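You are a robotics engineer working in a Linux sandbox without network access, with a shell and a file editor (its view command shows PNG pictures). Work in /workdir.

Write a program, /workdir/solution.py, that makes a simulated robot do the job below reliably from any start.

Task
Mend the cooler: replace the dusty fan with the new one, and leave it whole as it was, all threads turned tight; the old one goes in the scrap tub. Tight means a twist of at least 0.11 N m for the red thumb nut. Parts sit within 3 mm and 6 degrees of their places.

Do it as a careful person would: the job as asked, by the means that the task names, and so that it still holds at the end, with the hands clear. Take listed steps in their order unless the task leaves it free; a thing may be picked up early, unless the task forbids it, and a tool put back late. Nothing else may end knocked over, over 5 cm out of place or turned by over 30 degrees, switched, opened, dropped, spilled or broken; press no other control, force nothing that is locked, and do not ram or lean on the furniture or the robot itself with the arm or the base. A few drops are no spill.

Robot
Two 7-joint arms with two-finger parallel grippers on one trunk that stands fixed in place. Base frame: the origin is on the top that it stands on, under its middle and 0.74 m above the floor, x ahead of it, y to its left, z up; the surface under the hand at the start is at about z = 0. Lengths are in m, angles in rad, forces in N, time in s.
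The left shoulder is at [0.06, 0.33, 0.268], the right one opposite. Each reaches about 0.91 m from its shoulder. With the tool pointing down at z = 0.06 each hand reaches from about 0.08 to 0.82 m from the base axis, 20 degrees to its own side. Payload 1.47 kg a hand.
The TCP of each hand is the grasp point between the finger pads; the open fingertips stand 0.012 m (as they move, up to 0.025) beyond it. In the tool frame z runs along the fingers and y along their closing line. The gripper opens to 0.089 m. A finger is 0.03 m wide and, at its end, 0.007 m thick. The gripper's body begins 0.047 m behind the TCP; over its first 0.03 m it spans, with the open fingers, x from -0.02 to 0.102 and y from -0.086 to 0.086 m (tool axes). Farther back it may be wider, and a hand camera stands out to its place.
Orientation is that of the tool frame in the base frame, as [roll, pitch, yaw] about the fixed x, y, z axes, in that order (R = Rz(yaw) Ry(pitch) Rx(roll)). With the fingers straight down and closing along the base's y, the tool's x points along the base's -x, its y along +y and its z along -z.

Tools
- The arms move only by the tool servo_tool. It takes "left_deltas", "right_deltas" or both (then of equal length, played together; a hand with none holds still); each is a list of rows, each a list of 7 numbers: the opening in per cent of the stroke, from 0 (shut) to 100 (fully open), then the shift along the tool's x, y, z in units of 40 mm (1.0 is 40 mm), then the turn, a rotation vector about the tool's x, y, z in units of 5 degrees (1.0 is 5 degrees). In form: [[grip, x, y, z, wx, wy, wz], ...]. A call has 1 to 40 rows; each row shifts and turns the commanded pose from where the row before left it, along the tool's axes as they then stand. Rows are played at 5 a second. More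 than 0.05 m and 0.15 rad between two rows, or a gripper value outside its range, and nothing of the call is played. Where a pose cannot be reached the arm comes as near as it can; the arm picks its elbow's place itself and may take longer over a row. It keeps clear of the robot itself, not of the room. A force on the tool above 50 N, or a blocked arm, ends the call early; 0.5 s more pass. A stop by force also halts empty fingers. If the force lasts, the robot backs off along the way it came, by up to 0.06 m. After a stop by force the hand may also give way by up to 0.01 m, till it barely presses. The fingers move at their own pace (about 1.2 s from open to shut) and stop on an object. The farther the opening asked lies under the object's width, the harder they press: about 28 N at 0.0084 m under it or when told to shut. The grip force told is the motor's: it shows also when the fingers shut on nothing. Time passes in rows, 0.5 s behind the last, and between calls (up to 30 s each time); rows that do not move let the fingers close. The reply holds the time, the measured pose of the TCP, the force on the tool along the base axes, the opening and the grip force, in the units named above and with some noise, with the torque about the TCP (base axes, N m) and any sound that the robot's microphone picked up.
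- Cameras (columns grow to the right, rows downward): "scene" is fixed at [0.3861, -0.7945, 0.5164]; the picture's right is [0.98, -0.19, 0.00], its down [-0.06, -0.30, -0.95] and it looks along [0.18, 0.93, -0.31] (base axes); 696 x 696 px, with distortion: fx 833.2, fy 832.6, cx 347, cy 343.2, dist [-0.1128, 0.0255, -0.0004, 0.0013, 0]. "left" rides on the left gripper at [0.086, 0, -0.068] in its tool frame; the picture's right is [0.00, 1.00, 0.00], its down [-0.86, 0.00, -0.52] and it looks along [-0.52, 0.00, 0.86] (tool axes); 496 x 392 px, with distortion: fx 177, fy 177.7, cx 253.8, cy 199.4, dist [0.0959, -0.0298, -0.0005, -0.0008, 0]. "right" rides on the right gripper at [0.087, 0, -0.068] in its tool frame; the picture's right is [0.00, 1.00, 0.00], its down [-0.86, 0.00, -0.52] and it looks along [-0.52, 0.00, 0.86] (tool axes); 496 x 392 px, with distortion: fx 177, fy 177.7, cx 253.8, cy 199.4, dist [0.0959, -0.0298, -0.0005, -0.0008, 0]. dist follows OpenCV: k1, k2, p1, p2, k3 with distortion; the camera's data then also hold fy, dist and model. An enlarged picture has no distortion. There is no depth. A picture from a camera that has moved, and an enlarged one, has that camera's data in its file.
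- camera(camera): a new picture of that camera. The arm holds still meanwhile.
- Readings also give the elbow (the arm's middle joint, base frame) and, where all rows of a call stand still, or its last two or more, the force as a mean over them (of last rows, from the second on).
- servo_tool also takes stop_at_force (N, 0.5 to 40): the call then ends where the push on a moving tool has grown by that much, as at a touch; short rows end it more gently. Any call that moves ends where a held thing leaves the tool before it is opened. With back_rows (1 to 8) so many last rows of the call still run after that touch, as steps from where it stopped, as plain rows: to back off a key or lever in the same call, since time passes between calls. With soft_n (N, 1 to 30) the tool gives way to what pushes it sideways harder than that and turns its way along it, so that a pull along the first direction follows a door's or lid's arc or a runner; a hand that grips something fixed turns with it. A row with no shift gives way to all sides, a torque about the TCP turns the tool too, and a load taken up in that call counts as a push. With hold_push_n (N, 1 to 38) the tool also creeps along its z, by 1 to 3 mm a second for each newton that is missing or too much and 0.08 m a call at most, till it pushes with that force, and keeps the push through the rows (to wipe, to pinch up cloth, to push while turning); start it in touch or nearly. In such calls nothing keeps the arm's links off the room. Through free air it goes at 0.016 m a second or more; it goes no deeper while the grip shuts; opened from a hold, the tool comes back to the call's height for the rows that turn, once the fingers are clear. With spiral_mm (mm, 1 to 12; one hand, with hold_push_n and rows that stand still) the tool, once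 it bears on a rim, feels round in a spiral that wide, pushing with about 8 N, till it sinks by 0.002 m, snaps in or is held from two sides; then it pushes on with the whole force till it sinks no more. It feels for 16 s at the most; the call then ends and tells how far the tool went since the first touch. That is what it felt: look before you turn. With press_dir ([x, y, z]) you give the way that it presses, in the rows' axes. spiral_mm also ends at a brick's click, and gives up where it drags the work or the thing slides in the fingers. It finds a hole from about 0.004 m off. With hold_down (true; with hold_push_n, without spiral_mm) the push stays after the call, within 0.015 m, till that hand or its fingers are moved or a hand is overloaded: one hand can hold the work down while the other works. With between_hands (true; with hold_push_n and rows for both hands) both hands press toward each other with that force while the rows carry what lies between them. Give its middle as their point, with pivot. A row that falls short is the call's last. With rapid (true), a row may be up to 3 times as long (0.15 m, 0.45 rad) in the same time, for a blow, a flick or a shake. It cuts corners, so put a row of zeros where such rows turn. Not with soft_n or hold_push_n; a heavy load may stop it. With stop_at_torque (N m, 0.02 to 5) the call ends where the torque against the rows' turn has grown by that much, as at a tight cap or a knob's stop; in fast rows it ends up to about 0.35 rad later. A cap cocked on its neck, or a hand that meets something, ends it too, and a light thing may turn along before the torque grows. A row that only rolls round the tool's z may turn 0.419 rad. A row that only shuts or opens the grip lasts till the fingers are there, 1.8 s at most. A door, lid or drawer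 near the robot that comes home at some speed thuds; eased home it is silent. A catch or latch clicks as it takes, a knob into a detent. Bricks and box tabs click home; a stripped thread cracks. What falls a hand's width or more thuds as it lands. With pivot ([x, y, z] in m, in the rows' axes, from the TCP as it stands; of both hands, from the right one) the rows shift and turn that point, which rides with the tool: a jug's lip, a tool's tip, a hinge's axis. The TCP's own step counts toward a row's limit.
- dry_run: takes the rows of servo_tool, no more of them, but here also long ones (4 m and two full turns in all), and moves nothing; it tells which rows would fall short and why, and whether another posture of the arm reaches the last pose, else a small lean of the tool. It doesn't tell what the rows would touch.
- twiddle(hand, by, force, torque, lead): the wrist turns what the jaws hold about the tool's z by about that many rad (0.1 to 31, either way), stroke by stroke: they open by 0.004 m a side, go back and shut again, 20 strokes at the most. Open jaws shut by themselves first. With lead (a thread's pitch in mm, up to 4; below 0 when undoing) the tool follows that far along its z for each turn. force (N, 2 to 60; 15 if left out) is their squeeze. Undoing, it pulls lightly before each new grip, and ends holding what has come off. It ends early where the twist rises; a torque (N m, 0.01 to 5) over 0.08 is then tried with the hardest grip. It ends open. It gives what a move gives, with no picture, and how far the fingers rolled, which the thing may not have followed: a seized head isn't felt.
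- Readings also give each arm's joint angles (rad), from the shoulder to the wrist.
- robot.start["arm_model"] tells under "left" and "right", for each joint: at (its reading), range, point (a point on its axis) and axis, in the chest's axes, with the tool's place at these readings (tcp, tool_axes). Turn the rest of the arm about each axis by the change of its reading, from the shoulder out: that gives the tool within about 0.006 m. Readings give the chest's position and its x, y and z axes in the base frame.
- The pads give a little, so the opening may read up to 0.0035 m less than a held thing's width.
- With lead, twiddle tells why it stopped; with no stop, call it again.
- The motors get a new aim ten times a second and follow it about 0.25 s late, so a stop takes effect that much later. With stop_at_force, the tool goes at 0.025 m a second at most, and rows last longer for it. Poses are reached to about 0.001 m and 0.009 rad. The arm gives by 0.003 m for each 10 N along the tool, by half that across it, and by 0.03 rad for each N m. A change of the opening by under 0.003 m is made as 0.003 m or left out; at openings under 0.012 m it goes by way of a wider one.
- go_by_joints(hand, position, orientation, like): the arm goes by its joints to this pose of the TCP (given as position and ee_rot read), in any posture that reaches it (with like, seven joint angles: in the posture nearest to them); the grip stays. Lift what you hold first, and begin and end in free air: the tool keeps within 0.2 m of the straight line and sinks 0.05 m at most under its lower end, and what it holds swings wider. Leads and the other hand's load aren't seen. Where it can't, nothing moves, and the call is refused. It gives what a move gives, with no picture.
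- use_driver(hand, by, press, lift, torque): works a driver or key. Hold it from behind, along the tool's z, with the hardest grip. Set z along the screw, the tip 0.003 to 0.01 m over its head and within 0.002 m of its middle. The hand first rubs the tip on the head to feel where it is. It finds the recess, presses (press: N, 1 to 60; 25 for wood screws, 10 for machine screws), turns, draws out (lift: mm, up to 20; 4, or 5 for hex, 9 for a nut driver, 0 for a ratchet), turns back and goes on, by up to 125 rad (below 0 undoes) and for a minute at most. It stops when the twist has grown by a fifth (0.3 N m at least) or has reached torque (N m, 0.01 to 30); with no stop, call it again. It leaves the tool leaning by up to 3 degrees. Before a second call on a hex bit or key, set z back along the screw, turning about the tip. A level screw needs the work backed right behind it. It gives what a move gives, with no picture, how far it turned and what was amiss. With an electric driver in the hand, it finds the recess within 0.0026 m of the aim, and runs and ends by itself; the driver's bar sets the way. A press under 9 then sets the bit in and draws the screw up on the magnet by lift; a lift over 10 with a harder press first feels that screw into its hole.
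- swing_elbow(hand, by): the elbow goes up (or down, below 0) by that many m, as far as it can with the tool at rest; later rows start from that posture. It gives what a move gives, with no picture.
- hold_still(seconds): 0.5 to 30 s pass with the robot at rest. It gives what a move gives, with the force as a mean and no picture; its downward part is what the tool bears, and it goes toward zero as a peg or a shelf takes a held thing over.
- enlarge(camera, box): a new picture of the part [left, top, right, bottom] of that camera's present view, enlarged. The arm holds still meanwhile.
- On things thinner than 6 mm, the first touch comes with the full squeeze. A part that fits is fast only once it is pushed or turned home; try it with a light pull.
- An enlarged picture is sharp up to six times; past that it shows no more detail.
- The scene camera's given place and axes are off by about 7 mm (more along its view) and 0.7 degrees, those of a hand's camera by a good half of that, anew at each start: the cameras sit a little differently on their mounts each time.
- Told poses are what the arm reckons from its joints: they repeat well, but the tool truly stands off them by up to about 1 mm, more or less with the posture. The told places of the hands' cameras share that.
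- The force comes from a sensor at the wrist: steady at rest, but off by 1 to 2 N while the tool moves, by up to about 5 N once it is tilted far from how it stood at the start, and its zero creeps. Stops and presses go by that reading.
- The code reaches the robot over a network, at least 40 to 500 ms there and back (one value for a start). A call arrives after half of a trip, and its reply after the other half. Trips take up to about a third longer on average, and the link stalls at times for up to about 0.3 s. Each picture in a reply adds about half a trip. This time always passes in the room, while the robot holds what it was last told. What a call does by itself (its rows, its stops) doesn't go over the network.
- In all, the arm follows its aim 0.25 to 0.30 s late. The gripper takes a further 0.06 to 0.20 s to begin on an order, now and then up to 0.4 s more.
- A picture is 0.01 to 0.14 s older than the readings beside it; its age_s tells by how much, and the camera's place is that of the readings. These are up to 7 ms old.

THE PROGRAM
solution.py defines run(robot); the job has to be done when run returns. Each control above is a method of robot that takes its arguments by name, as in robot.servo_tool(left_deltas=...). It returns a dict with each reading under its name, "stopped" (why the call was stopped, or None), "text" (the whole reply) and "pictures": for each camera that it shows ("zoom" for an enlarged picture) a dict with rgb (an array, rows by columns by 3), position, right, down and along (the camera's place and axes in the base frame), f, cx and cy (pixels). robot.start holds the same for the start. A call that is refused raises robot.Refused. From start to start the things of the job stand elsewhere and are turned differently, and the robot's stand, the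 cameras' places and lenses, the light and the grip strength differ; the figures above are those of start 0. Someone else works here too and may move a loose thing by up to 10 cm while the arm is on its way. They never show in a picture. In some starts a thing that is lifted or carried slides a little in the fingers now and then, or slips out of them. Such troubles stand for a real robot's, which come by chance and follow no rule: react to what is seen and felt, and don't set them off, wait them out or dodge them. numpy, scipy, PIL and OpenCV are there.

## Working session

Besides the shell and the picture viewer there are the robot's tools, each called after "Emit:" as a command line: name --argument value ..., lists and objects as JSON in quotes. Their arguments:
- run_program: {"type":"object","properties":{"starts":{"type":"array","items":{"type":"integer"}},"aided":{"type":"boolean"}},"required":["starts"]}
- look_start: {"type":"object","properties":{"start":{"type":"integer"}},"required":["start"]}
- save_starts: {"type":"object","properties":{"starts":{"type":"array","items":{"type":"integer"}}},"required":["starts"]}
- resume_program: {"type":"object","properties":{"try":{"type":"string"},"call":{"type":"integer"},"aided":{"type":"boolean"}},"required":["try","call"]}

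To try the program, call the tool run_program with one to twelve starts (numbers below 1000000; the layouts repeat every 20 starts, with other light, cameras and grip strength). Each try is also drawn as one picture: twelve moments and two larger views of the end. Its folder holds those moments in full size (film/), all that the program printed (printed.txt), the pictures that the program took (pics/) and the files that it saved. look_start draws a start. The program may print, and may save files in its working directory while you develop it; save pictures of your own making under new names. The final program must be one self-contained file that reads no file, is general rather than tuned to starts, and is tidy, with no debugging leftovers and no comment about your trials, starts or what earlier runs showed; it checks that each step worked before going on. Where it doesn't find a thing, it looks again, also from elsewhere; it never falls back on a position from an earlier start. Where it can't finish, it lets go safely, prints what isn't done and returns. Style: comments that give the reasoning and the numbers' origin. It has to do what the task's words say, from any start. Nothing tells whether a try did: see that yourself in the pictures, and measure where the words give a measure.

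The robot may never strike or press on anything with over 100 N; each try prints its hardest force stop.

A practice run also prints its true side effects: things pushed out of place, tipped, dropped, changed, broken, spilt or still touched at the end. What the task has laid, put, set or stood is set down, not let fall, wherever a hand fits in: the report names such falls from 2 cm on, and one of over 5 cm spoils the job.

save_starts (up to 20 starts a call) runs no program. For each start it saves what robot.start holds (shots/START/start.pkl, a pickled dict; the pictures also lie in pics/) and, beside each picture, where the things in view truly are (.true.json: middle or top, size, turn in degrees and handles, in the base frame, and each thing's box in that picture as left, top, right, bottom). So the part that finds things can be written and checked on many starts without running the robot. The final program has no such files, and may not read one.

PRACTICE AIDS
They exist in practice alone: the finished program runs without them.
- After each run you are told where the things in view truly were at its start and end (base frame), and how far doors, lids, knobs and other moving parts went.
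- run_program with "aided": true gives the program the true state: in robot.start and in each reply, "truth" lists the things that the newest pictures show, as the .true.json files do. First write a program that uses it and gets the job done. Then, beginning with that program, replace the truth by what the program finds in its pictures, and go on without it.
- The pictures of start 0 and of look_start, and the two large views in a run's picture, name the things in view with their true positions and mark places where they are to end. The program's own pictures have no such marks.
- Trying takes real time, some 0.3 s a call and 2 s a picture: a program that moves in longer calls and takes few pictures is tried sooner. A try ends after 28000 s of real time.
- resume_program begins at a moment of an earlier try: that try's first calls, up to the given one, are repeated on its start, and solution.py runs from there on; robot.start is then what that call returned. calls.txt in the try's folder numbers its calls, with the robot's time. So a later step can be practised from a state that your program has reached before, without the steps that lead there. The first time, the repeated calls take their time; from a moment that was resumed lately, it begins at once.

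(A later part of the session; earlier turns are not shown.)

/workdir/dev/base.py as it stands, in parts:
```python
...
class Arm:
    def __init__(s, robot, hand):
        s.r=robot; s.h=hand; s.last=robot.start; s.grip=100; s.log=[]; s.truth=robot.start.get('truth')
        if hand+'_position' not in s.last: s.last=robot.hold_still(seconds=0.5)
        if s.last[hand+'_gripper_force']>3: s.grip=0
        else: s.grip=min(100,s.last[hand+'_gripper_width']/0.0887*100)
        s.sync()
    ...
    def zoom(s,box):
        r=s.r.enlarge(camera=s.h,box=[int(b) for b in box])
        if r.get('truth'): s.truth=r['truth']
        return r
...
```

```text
truly, at the end (base frame, m): dummy load middle [0.509, 0.326, 0.053], turned 77.0 degrees; new fan middle [0.371, 0.061, 0.021], turned -97.0 degrees; blue dust filter middle [0.506, 0.327, 0.082], turned 77.0 degrees; white finger guard middle [0.506, 0.327, 0.09], turned 77.0 degrees; red thumb nut middle [0.525, 0.297, 0.1], turned 77.0 degrees; red thumb nut middle [0.488, 0.357, 0.1], turned 77.0 degrees; dusty fan middle [0.506, 0.327, 0.066], turned 77.0 degrees; scrap tub top [0.681, 0.408, 0.012], turned 46.0 degrees; scrap tub middle [0.681, 0.408, 0.022], turned 46.0 degrees; cooler project board middle [0.525, 0.274, 0.004], turned 46.0 degrees; cooler leaflet middle [0.337, 0.509, 0.133], turned 48.0 degrees
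go      t=3.2 p=[ 0.3494 -0.3003  0.3188] r=[179.9   0.  180. ] F=[-0.1, -0.2, 0.0] M=[0.03, -0.01, 0.0] w=0.0888 g=0.1
        t=3.2 p=[0.402  0.4892 0.2631] r=[180.   -0.1 179.9] F=[-0.1, 0.0, -0.1] M=[0.0, -0.02, 0.0] w=0.0888 g=0.1
go      t=4.7 p=[0.4022 0.4894 0.3304] r=[ 180.    0. -180.] F=[0.1, -0.4, 0.1] M=[0.07, 0.02, 0.0] w=0.0888 g=0.0
go      t=8.3 p=[0.5252 0.273  0.3305] r=[-179.9   -0.3   90. ] F=[-0.1, -0.6, 0.0] M=[0.09, -0.02, 0.0] w=0.0888 g=0.0
go      t=12.8 p=[0.5253 0.2738 0.2997] r=[-180.    0.  -44.] F=[0.3, -0.5, -0.5] M=[0.07, 0.05, 0.0] w=0.0888 g=0.1
go      t=16.6 p=[0.4376 0.3429 0.2492] r=[179.9  -0.1 -12.9] F=[0.0, -0.3, -0.5] M=[0.05, 0.01, 0.01] w=0.0888 g=0.0
        t=17.8 p=[0.4379 0.3426 0.2493] r=[180.    0.  -13.1] F=[0.2, -0.4, -0.4] M=[0.06, 0.03, 0.01] w=0.0888 g=0.1
go      t=20.1 p=[0.4378 0.3425 0.1493] r=[179.9   0.1 -13.1] F=[-0.3, -0.8, -0.1] M=[0.12, -0.05, 0.01] w=0.0888 g=0.0
        t=21.3 p=[0.4377 0.3426 0.1494] r=[180.    0.  -13.1] F=[-0.3, -0.8, -0.2] M=[0.12, -0.05, 0.0] w=0.0888 g=0.0
go      t=23.4 p=[0.5064 0.3268 0.1491] r=[180.    0.1 -13.2] F=[-0.2, -0.5, -0.3] M=[0.07, -0.04, 0.0] w=0.0888 g=0.0
        t=24.6 p=[0.5059 0.3271 0.1491] r=[180.    0.  -13.1] F=[-0.4, -0.5, -0.4] M=[0.07, -0.06, 0.0] w=0.0888 g=0.0
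go      t=28.7 p=[0.5057 0.3271 0.1497] r=[-180.     0.    77.1] F=[-0.2, -0.5, -0.5] M=[0.08, -0.03, 0.0] w=0.0888 g=0.0
        t=29.9 p=[0.5057 0.327  0.1497] r=[-180.    0.   77.] F=[-0.2, -0.6, -0.6] M=[0.09, -0.02, 0.01] w=0.0888 g=0.1
go      t=36.4 p=[0.5062 0.327  0.1497] r=[ 180.     0.  -103.1] F=[0.1, -0.7, -0.2] M=[0.1, 0.01, 0.0] w=0.0888 g=0.0
        t=37.6 p=[0.5062 0.327  0.1498] r=[ 180.    0. -103.] F=[0.1, -0.5, -0.1] M=[0.07, 0.0, 0.01] w=0.0888 g=0.1
go      t=41.7 p=[0.5058 0.3268 0.1695] r=[-179.9    0.1  -12.9] F=[0.1, -0.7, -0.5] M=[0.11, 0.02, 0.0] w=0.0888 g=0.0
go      t=44.9 p=[0.3025 0.0774 0.1685] r=[-179.7   -0.1  -13. ] F=[0.2, -0.6, -0.3] M=[0.09, 0.03, 0.0] w=0.0888 g=0.1
        t=46.0 p=[0.3025 0.0774 0.1684] r=[-179.8    0.   -13.1] F=[0.1, -0.5, -0.3] M=[0.08, 0.01, 0.0] w=0.0888 g=0.0
go      t=50.8 p=[0.6135 0.4237 0.1992] r=[-180.     0.1  -13.1] F=[0.0, -0.8, -0.4] M=[0.11, 0.0, 0.01] w=0.0888 g=0.1
        t=52.0 p=[0.6131 0.4237 0.1991] r=[-179.9    0.   -13.1] F=[0.0, -0.9, -0.2] M=[0.13, 0.0, 0.0] w=0.0888 g=0.0
jaws    t=54.9 p=[0.6132 0.4236 0.199 ] r=[-179.9    0.   -13.1] F=[0.0, -0.8, -0.4] M=[0.11, 0.0, 0.0] w=0.0 g=21.1
```

```bash
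cd /workdir; cat > dev/v0.py <<'EOF'
import numpy as np, cv2, json, pickle, glob
from PIL import Image
from scipy.spatial.transform import Rotation
def load(path):
    d=json.load(open(path.replace('.png','.json'))); d={k:(np.array(v) if isinstance(v,list) else v) for k,v in d.items()}
    d['rgb']=np.array(Image.open(path).convert('RGB')); return d
def proj(c,P):
    A=np.array([c['right'],c['down'],c['along']]).T
    q=(P-c['position'])@A; x=q[...,0]/q[...,2]; y=q[...,1]/q[...,2]
    if 'dist' in c:
        k1,k2,p1,p2,k3=c['dist']; r=x*x+y*y; g=1+r*(k1+r*(k2+r*k3))
        x,y=x*g+2*p1*x*y+p2*(r+2*x*x), y*g+p1*(r+2*y*y)+2*p2*x*y
    return c['cx']+c['f']*x, c['cy']+c.get('fy',c['f'])*y
def top(c,centre,yaw,half,res):
    hx,hy=(half,half) if np.isscalar(half) else half
    a,b=np.meshgrid(np.arange(-hx,hx,res),np.arange(-hy,hy,res))
    P=np.stack([centre[0]+a*np.cos(yaw)+b*np.sin(yaw),centre[1]+a*np.sin(yaw)-b*np.cos(yaw),0*a+centre[2]],-1)
    u,v=proj(c,P); return cv2.remap(c['rgb'],u.astype('f4'),v.astype('f4'),cv2.INTER_CUBIC)
def grid(ims,cols,path):
    h=max(i.shape[0] for i in ims); w=max(i.shape[1] for i in ims)
    M=np.zeros(((len(ims)+cols-1)//cols*h,cols*w,3),'u1')
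    for k,i in enumerate(ims):
        if i.ndim==2: i=np.dstack([i]*3)
        M[k//cols*h:k//cols*h+i.shape[0],k%cols*w:k%cols*w+i.shape[1]]=np.clip(i,0,255)
    Image.fromarray(M).save(path)
EOF
python3 - <<'EOF'
import sys; sys.path.insert(0,'dev')
from v0 import *
fs=sorted(glob.glob('runs/007_start2/pics/*zoom.png'))
y=np.radians(53); ims=[]
for k,c in ((2,[.517,.2755,.094]),(8,[.517,.2755,.087]),(14,[.517,.2755,.078]),(20,[.517,.2755,.053]),(0,[.402,.192,.020])):
    ims.append(top(load(fs[k]),c,y,0.045,0.00018))
ims.append(top(load('runs/003_start2/pics/017_zoom.png'),[.44,.09,.033],np.radians(8),0.045,0.00018))
grid(ims,3,'view/a.png')
ims=[]
for s in (0,3,4,10,11,17):
    D=pickle.load(open(f'runs/014_start{s}/data.pkl','rb'))
    b=[t for t in D['start']['truth'] if 'board' in t['name']][0]
    l=top(D['sl']['pic'],[*b['centre'][:2],.008],np.radians(b['yaw']),(0.4,0.22),0.0012); r=top(D['sr']['pic'],[*b['centre'][:2],.008],np.radians(b['yaw']),(0.4,0.22),0.0012)
    ims.append(np.maximum(l,r))
grid(ims,2,'view/b.png')
EOF
```

```text
(no output)
```

View /workdir/view/a.png

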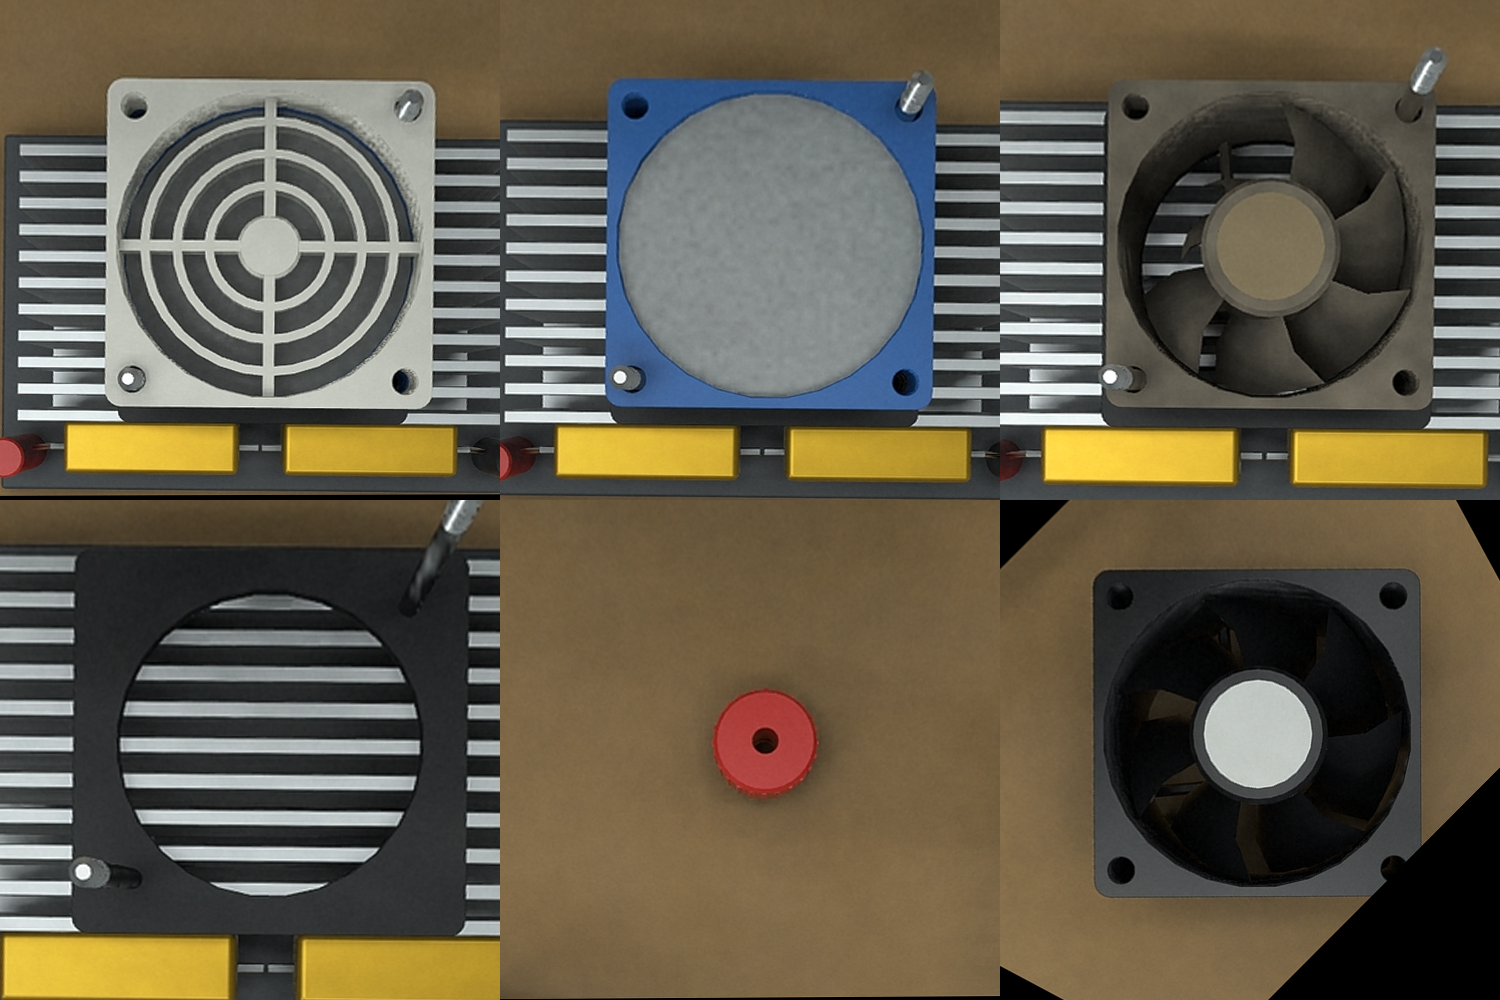

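View /workdir/view/b.png

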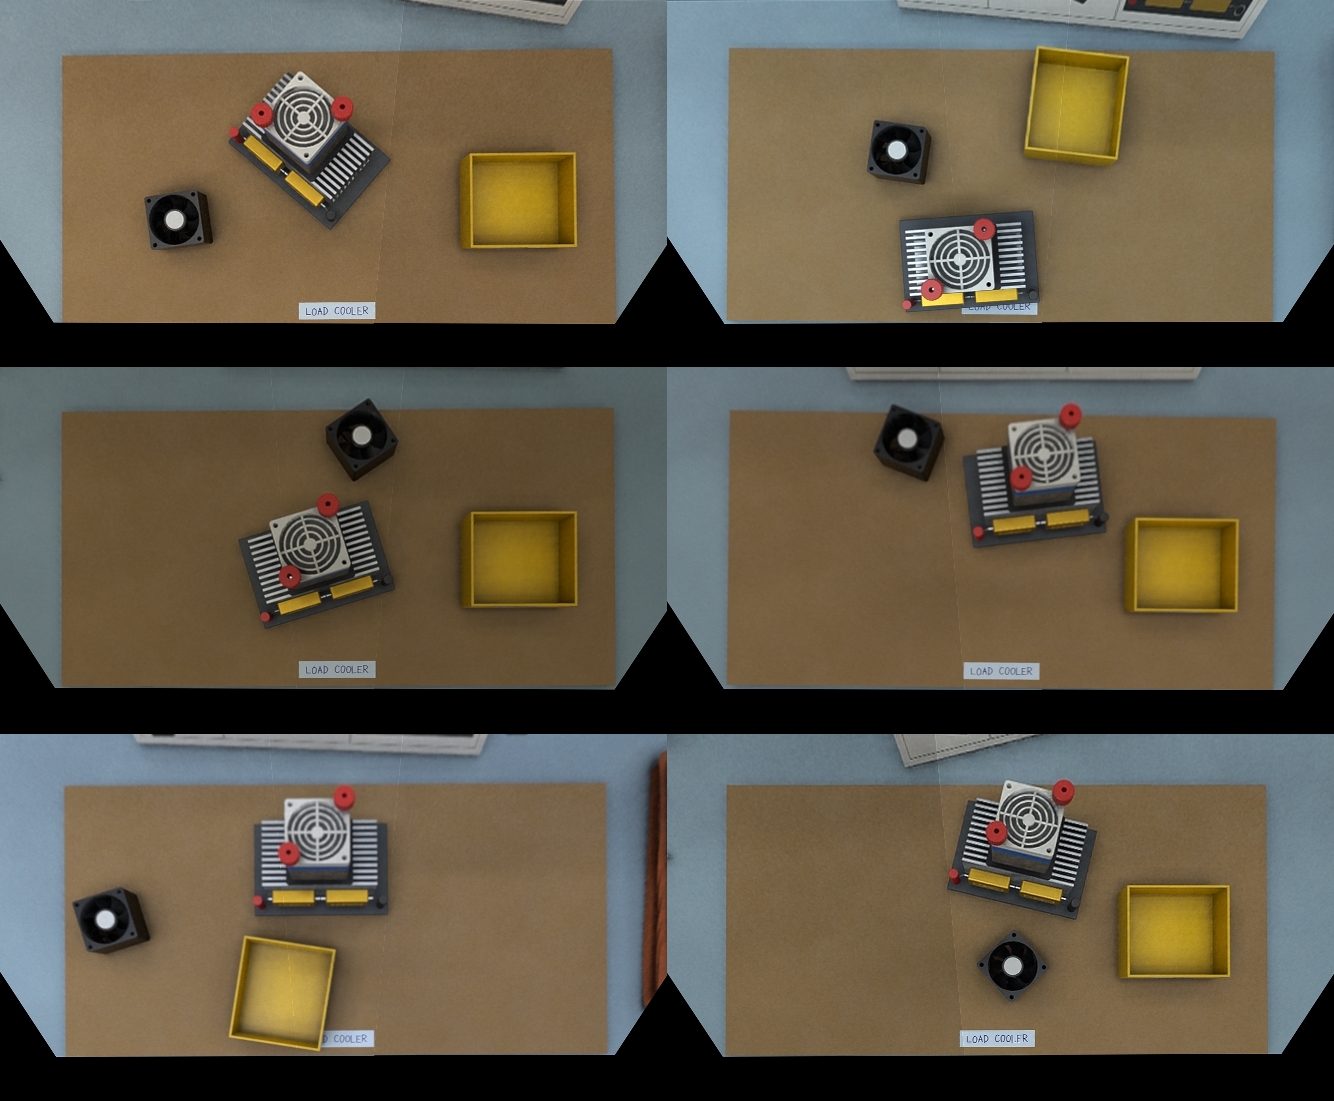

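```bash
cd /workdir; ls; ls dev runs | head -80; cat dev/base.py; cat dev/v0.py; cat dev/e10.py
```

```text
dev
lastrun.sh
mont.py
pics
runs
shots
solution.py
start0
view
dev:
base.py
e1.py
e10.py
e2.py
e3.py
e4.py
e5.py
e6.py
e7.py
e8.py
e9.py
v0.py

runs:
002_start2
003_start2
004_start2
005_start2
006_start2
007_start2
008_start2
009_start2
010_start2
011_start2
012_start2
013_start2
014_start0
014_start10
014_start11
014_start12
014_start13
014_start15
014_start17
014_start19
014_start3
014_start4
014_start7
014_start8
import numpy as np, pickle, cv2
from scipy.spatial.transform import Rotation as Rot
np.set_printoptions(precision=4, suppress=True, linewidth=200)
def down(yaw): return Rot.from_euler('xyz',[np.pi,0,yaw]).as_matrix()
def reach(w): return float(np.interp(w,[0,.019,.027,.04,.06,.068,.075,.0887],[.0245,.0253,.0253,.0243,.0212,.0195,.0174,.0123]))
class Arm:
    def __init__(s, robot, hand):
        s.r=robot; s.h=hand; s.last=robot.start; s.grip=100; s.log=[]; s.truth=robot.start.get('truth')
        if hand+'_position' not in s.last: s.last=robot.hold_still(seconds=0.5)
        if s.last[hand+'_gripper_force']>3: s.grip=0
        else: s.grip=min(100,s.last[hand+'_gripper_width']/0.0887*100)
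        s.sync()
    def sync(s): s.cp,s.cR=s.p,s.R
    def take(s, rep, tag=''):
        if s.h+'_position' in rep: s.last=rep
        if rep.get('truth'): s.truth=rep['truth']
        l=s.last
        extra=[x for x in rep['text'].split('\n') if not x.startswith(('left_','right_','chest','time_s','left joints','right joints'))]
        print(f"{tag:7s} t={l['time_s']:.1f} p={s.p} r={np.degrees(l[s.h+'_ee_rot']).round(1)} F={l[s.h+'_contact_force']} M={l[s.h+'_moment']} w={l[s.h+'_gripper_width']} g={l[s.h+'_gripper_force']}", *extra)
        return rep
    @property
    def p(s): return np.array(s.last[s.h+'_position'])
    @property
    def w(s): return s.last[s.h+'_gripper_width']
    @property
    def R(s): return Rot.from_euler('xyz',s.last[s.h+'_ee_rot']).as_matrix()
    @property
    def yaw(s): return np.arctan2(s.R[1,0],s.R[0,0])
    def rows(s,p,R,step=0.03,rstep=0.13,grip=None,turn=None):
        g=s.grip if grip is None else grip
        p0,R0=s.cp,s.cR
        rv=Rot.from_matrix(R0.T@R).as_rotvec()
        n=int(max(1,np.ceil(np.linalg.norm(p-p0)/step),np.ceil(np.linalg.norm(rv)/rstep)))
        out=[];Rk=R0
        for k in range(n):
            out.append([g,*(Rk.T@(p-p0)/n/0.04),*(np.degrees(rv/n)/5)])
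            Rk=Rk@Rot.from_rotvec(rv/n).as_matrix()
        return [[float(v) for v in r] for r in out]
    def servo(s,rows,tag='',**kw):
        s.grip=rows[-1][0]
        for r in rows:
            s.cp=s.cp+s.cR@np.array(r[1:4])*0.04; s.cR=s.cR@Rot.from_rotvec(np.radians(np.array(r[4:])*5)).as_matrix()
        rep=s.take(s.r.servo_tool(**{s.h+'_deltas':rows},**kw),tag)
        if rep['stopped'] or 'hold_push_n' in kw or 'soft_n' in kw: s.cp=np.array([*s.cp[:2],s.p[2]])
        if np.linalg.norm(s.cp-s.p)>0.003: s.sync()
        return rep
    def go(s,p,yaw,step=0.03,grip=None,tag='go',**kw):
        rows=s.rows(np.array(p,float),down(yaw),step,grip=grip)
        while len(rows)>40:
            rep=s.servo(rows[:40],tag,**kw)
            if rep['stopped']: return rep
            rows=s.rows(np.array(p,float),down(yaw),step,grip=grip)
        return s.servo(rows,tag,**kw)
    def fine(s,p,yaw,tol=0.0003):
        for k in range(4):
            e=np.array(p)-s.p; er=Rot.from_matrix(down(yaw)@s.R.T).as_rotvec()
            if np.linalg.norm(e[:2])<tol and abs(e[2])<0.0006 and abs(er[2])<0.004: break
            s.servo(s.rows(s.cp+e*0.8,Rot.from_rotvec(er*0.7).as_matrix()@s.cR),'fine')
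    def jaws(s,w,tag='jaws'):
        return s.servo([[float(np.clip(w/0.0887*100,0,100)),0,0,0,0,0,0]],tag)
    def twiddle(s,**kw):
        rep=s.take(s.r.twiddle(hand=s.h,**kw),'twid'); s.sync()
        s.grip=0 if rep[s.h+'_gripper_force']>3 else s.w/0.0887*100
        return rep
    def zoom(s,box):
        r=s.r.enlarge(camera=s.h,box=[int(b) for b in box])
        if r.get('truth'): s.truth=r['truth']
        return r
    def show(s,*names,cam='scene'):
        s.truth=s.r.camera(camera=cam)['truth']
        for n in names:
            for t in thing(s.truth,n): print('    TRUE',n,t.get('centre'),t.get('yaw'),t.get('tilt'),t.get('foot_top_z'))
def things(tr): return tr
def thing(tr,name): return [t for t in things(tr) if t['name']==name]
def szoom(robot,p,size=116):
    c=robot.start['pictures'].get('scene') if 'pictures' in robot.start else None
    c=c or robot.camera(camera='scene')['pictures']['scene']
    d=np.array(p)-c['position']; u=c['cx']+c['f']*(d@c['right'])/(d@c['along']); v=c['cy']+c['f']*(d@c['down'])/(d@c['along'])
    return robot.enlarge(camera='scene',box=[int(u-size/2),int(v-size/2),int(u+size/2),int(v+size/2)])
def zoom_at(L,centre,half):
    c=L.r.start['pictures'][L.h] if not hasattr(L,'cam') else L.cam
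    if not hasattr(L,'mount'):
        s=L.r.start; R0=Rot.from_euler('xyz',s[L.h+'_ee_rot']).as_matrix()
        L.mount=(R0.T@(c['position']-np.array(s[L.h+'_position'])), R0.T@np.array([c['right'],c['down'],c['along']]).T)
    o=L.p+L.R@L.mount[0]; A=L.R@L.mount[1]
    a=np.linspace(0,2*np.pi,16); P=np.array(centre)+half*np.c_[np.cos(a),np.sin(a),0*a]
    uv=cv2.projectPoints((P-o)@A,np.zeros(3),np.zeros(3),np.array([[c['f'],0,c['cx']],[0,c['fy'],c['cy']],[0,0,1]]),np.array(c['dist']))[0][:,0]
    lo=np.clip(uv.min(0),0,[495,391]); hi=np.clip(uv.max(0),0,[495,391])
    return L.zoom([*lo,*hi])
import numpy as np, cv2, json, pickle, glob
from PIL import Image
from scipy.spatial.transform import Rotation
def load(path):
    d=json.load(open(path.replace('.png','.json'))); d={k:(np.array(v) if isinstance(v,list) else v) for k,v in d.items()}
    d['rgb']=np.array(Image.open(path).convert('RGB')); return d
def proj(c,P):
    A=np.array([c['right'],c['down'],c['along']]).T
    q=(P-c['position'])@A; x=q[...,0]/q[...,2]; y=q[...,1]/q[...,2]
    if 'dist' in c:
        k1,k2,p1,p2,k3=c['dist']; r=x*x+y*y; g=1+r*(k1+r*(k2+r*k3))
        x,y=x*g+2*p1*x*y+p2*(r+2*x*x), y*g+p1*(r+2*y*y)+2*p2*x*y
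    return c['cx']+c['f']*x, c['cy']+c.get('fy',c['f'])*y
def top(c,centre,yaw,half,res):
    hx,hy=(half,half) if np.isscalar(half) else half
    a,b=np.meshgrid(np.arange(-hx,hx,res),np.arange(-hy,hy,res))
    P=np.stack([centre[0]+a*np.cos(yaw)+b*np.sin(yaw),centre[1]+a*np.sin(yaw)-b*np.cos(yaw),0*a+centre[2]],-1)
    u,v=proj(c,P); return cv2.remap(c['rgb'],u.astype('f4'),v.astype('f4'),cv2.INTER_CUBIC)
def grid(ims,cols,path):
    h=max(i.shape[0] for i in ims); w=max(i.shape[1] for i in ims)
    M=np.zeros(((len(ims)+cols-1)//cols*h,cols*w,3),'u1')
    for k,i in enumerate(ims):
        if i.ndim==2: i=np.dstack([i]*3)
        M[k//cols*h:k//cols*h+i.shape[0],k%cols*w:k%cols*w+i.shape[1]]=np.clip(i,0,255)
    Image.fromarray(M).save(path)
def run(robot):
    L=Arm(robot,'left'); Rr=Arm(robot,'right'); D={'start':robot.start}
    tr=robot.start['truth']
    g=thing(tr,'white finger guard')[0]; c=np.array(g['centre'][:2]); y=np.radians(g['yaw']-90)
    b=thing(tr,'cooler project board')[0]; B=np.array(b['centre'][:2]); by=np.radians(b['yaw']-90)
    X=lambda a: np.array([np.cos(a),np.sin(a)])
    Rr.go([0.35,-0.30,0.32],np.pi)
    L.take(Rr.last)
    L.go([*L.p[:2],0.33],L.yaw)
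    L.go([*B,0.33],np.radians(90))
    L.go([*B,0.30],by)
    def keep(k,r): D[k]=dict(pic=list(r['pictures'].values())[0],p=L.p,R=L.R,truth=r.get('truth'))
    keep('survey',robot.camera(camera='left'))
    keep('sl',L.zoom([20,20,280,230])); keep('sr',L.zoom([225,20,485,230]))
    def view(k,xy,z,yaw,centre,half):
        L.go([*xy,z],yaw); L.servo([[100,0,0,0,0,0,0]]); keep(k,zoom_at(L,centre,half))
    G=[*c,0.097]
    view('g0',c-0.07*X(y),0.25,y,G,0.065)
    view('g1',c-0.07*X(y),0.15,y,G,0.055)
    view('g2',c,0.15,y,G,0.055)
    view('g3',c,0.15,y+np.pi/2,G,0.055)
    view('g4',c,0.15,y-np.pi/2*0.999,G,0.055)
    f=np.array(thing(tr,'new fan')[0]['centre'][:2])
    L.go([*c,0.17],y)
    view('f0',f-0.07*X(y),0.17,y,[*f,0.033],0.08)
    t=np.array(thing(tr,'scrap tub')[0]['top'][:2])
    view('t0',t-0.07*X(y),0.2,y,[*t,0.03],0.12)
    L.jaws(0)
    pickle.dump(D,open('data.pkl','wb'))
```

View /workdir/start0/pics/000_scene.png

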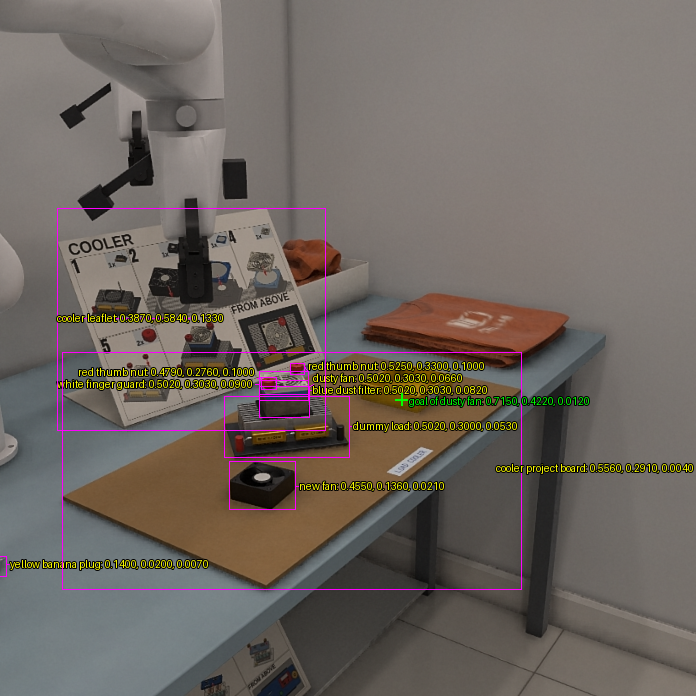

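```bash
cd /workdir; cat > dev/d0.py <<'E'
import sys; sys.path.insert(0,'dev')
from v0 import *
import pickle
D=pickle.load(open('runs/014_start3/data.pkl','rb'))
print(D.keys()); print(D['g0']['pic'].keys()); print(D['survey']['pic'].keys()); print(D['start'].keys())
for t in D['start']['truth']: print({k:v for k,v in t.items() if k!='box'})
grid([D[k]['pic']['rgb'] for k in ['survey','sl','sr','g0','g1','g2','g3','f0','t0']],3,'view/a.png')
E
python3 dev/d0.py
```

```text
dict_keys(['start', 'survey', 'sl', 'sr', 'g0', 'g1', 'g2', 'g3', 'g4', 'f0', 't0'])
dict_keys(['position', 'right', 'down', 'along', 'f', 'cx', 'cy', 'age_s', 'rgb'])
dict_keys(['position', 'right', 'down', 'along', 'f', 'cx', 'cy', 'fy', 'dist', 'model', 'age_s', 'rgb'])
dict_keys(['stopped', 'text', 'time_s', 'left_position', 'left_ee_rot', 'left_contact_force', 'left_moment', 'left_gripper_width', 'left_gripper_force', 'left_joint angles', 'left_elbow', 'right_position', 'right_ee_rot', 'right_contact_force', 'right_moment', 'right_gripper_width', 'right_gripper_force', 'right_joint angles', 'right_elbow', 'chest position', 'chest axes', 'truth', 'pictures', 'arm_model'])
{'name': 'dummy load', 'centre': [0.593, 0.208, 0.053], 'size': [0.16, 0.11, 0.09], 'yaw': 51.0, 'tilt': 0, 'foot_top_z': [0.008, 0.098]}
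{'name': 'new fan', 'centre': [0.447, 0.235, 0.021], 'size': [0.06, 0.06, 0.025], 'yaw': -141.0, 'tilt': 0, 'foot_top_z': [0.008, 0.033]}
{'name': 'blue dust filter', 'centre': [0.591, 0.21, 0.082], 'size': [0.06, 0.06, 0.009], 'yaw': 51.0, 'tilt': 0, 'foot_top_z': [0.078, 0.087]}
{'name': 'white finger guard', 'centre': [0.591, 0.21, 0.09], 'size': [0.06, 0.06, 0.007], 'yaw': 51.0, 'tilt': 0, 'foot_top_z': [0.087, 0.094]}
{'name': 'red thumb nut', 'centre': [0.595, 0.174, 0.1], 'size': [0.019, 0.019, 0.012], 'yaw': 51.0, 'tilt': 0, 'foot_top_z': [0.094, 0.106]}
{'name': 'red thumb nut', 'centre': [0.587, 0.245, 0.1], 'size': [0.019, 0.019, 0.012], 'yaw': 51.0, 'tilt': 0, 'foot_top_z': [0.094, 0.106]}
{'name': 'dusty fan', 'centre': [0.591, 0.21, 0.066], 'size': [0.06, 0.06, 0.025], 'yaw': 51.0, 'tilt': 0, 'foot_top_z': [0.053, 0.078]}
{'name': 'scrap tub', 'top': [0.547, 0.418, 0.012], 'size': [0.108, 0.096], 'yaw': -50.0}
{'name': 'cooler leaflet', 'centre': [0.4, 0.567, 0.133], 'size': [0.42, 0.193, 0.265], 'yaw': 42.0, 'tilt': 0, 'foot_top_z': [0.0, 0.265]}
{'name': 'scrap tub', 'centre': [0.547, 0.418, 0.022], 'size': [0.116, 0.104, 0.028], 'yaw': -50.0, 'tilt': 0, 'foot_top_z': [0.008, 0.036]}
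{'name': 'cooler project board', 'centre': [0.552, 0.297, 0.004], 'size': [0.66, 0.33, 0.008], 'yaw': 47.0, 'tilt': 0, 'foot_top_z': [0.0, 0.008]}
```

View /workdir/view/a.png

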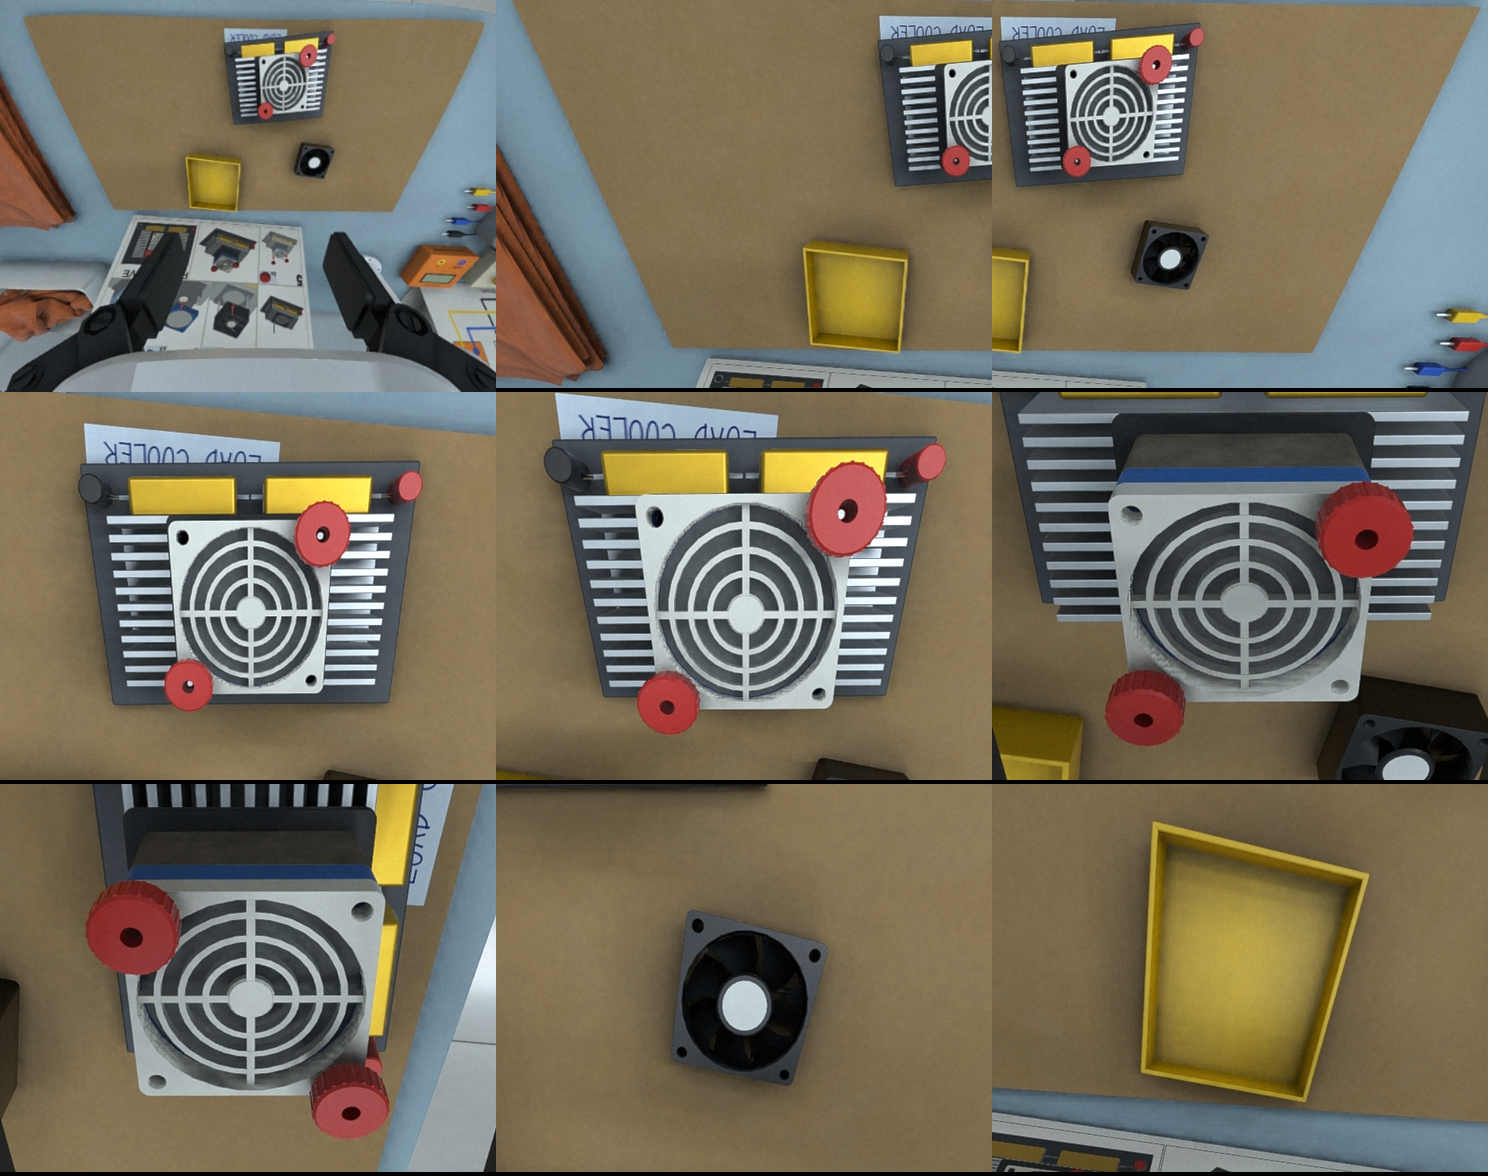

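```bash
cd /workdir; cat > dev/d1.py <<'E'
import sys; sys.path.insert(0,'dev')
from v0 import *
fs=sorted(glob.glob('runs/007_start2/pics/*zoom.png'))
f8=sorted(glob.glob('runs/008_start2/pics/*zoom.png')); f9=sorted(glob.glob('runs/009_start2/pics/*zoom.png'))
print(len(fs),f8,f9)
L=[fs[i] for i in [0,2,5,7,8,11,13,14,17,19,20,21]]
grid([load(f)['rgb'] for f in L],3,'view/a.png')
grid([load(f)['rgb'] for f in (f8+f9)[:9]],3,'view/b.png')
E
python3 dev/d1.py
```

```text
23 ['runs/008_start2/pics/154_zoom.png'] ['runs/009_start2/pics/274_zoom.png', 'runs/009_start2/pics/277_zoom.png', 'runs/009_start2/pics/287_zoom.png']
```

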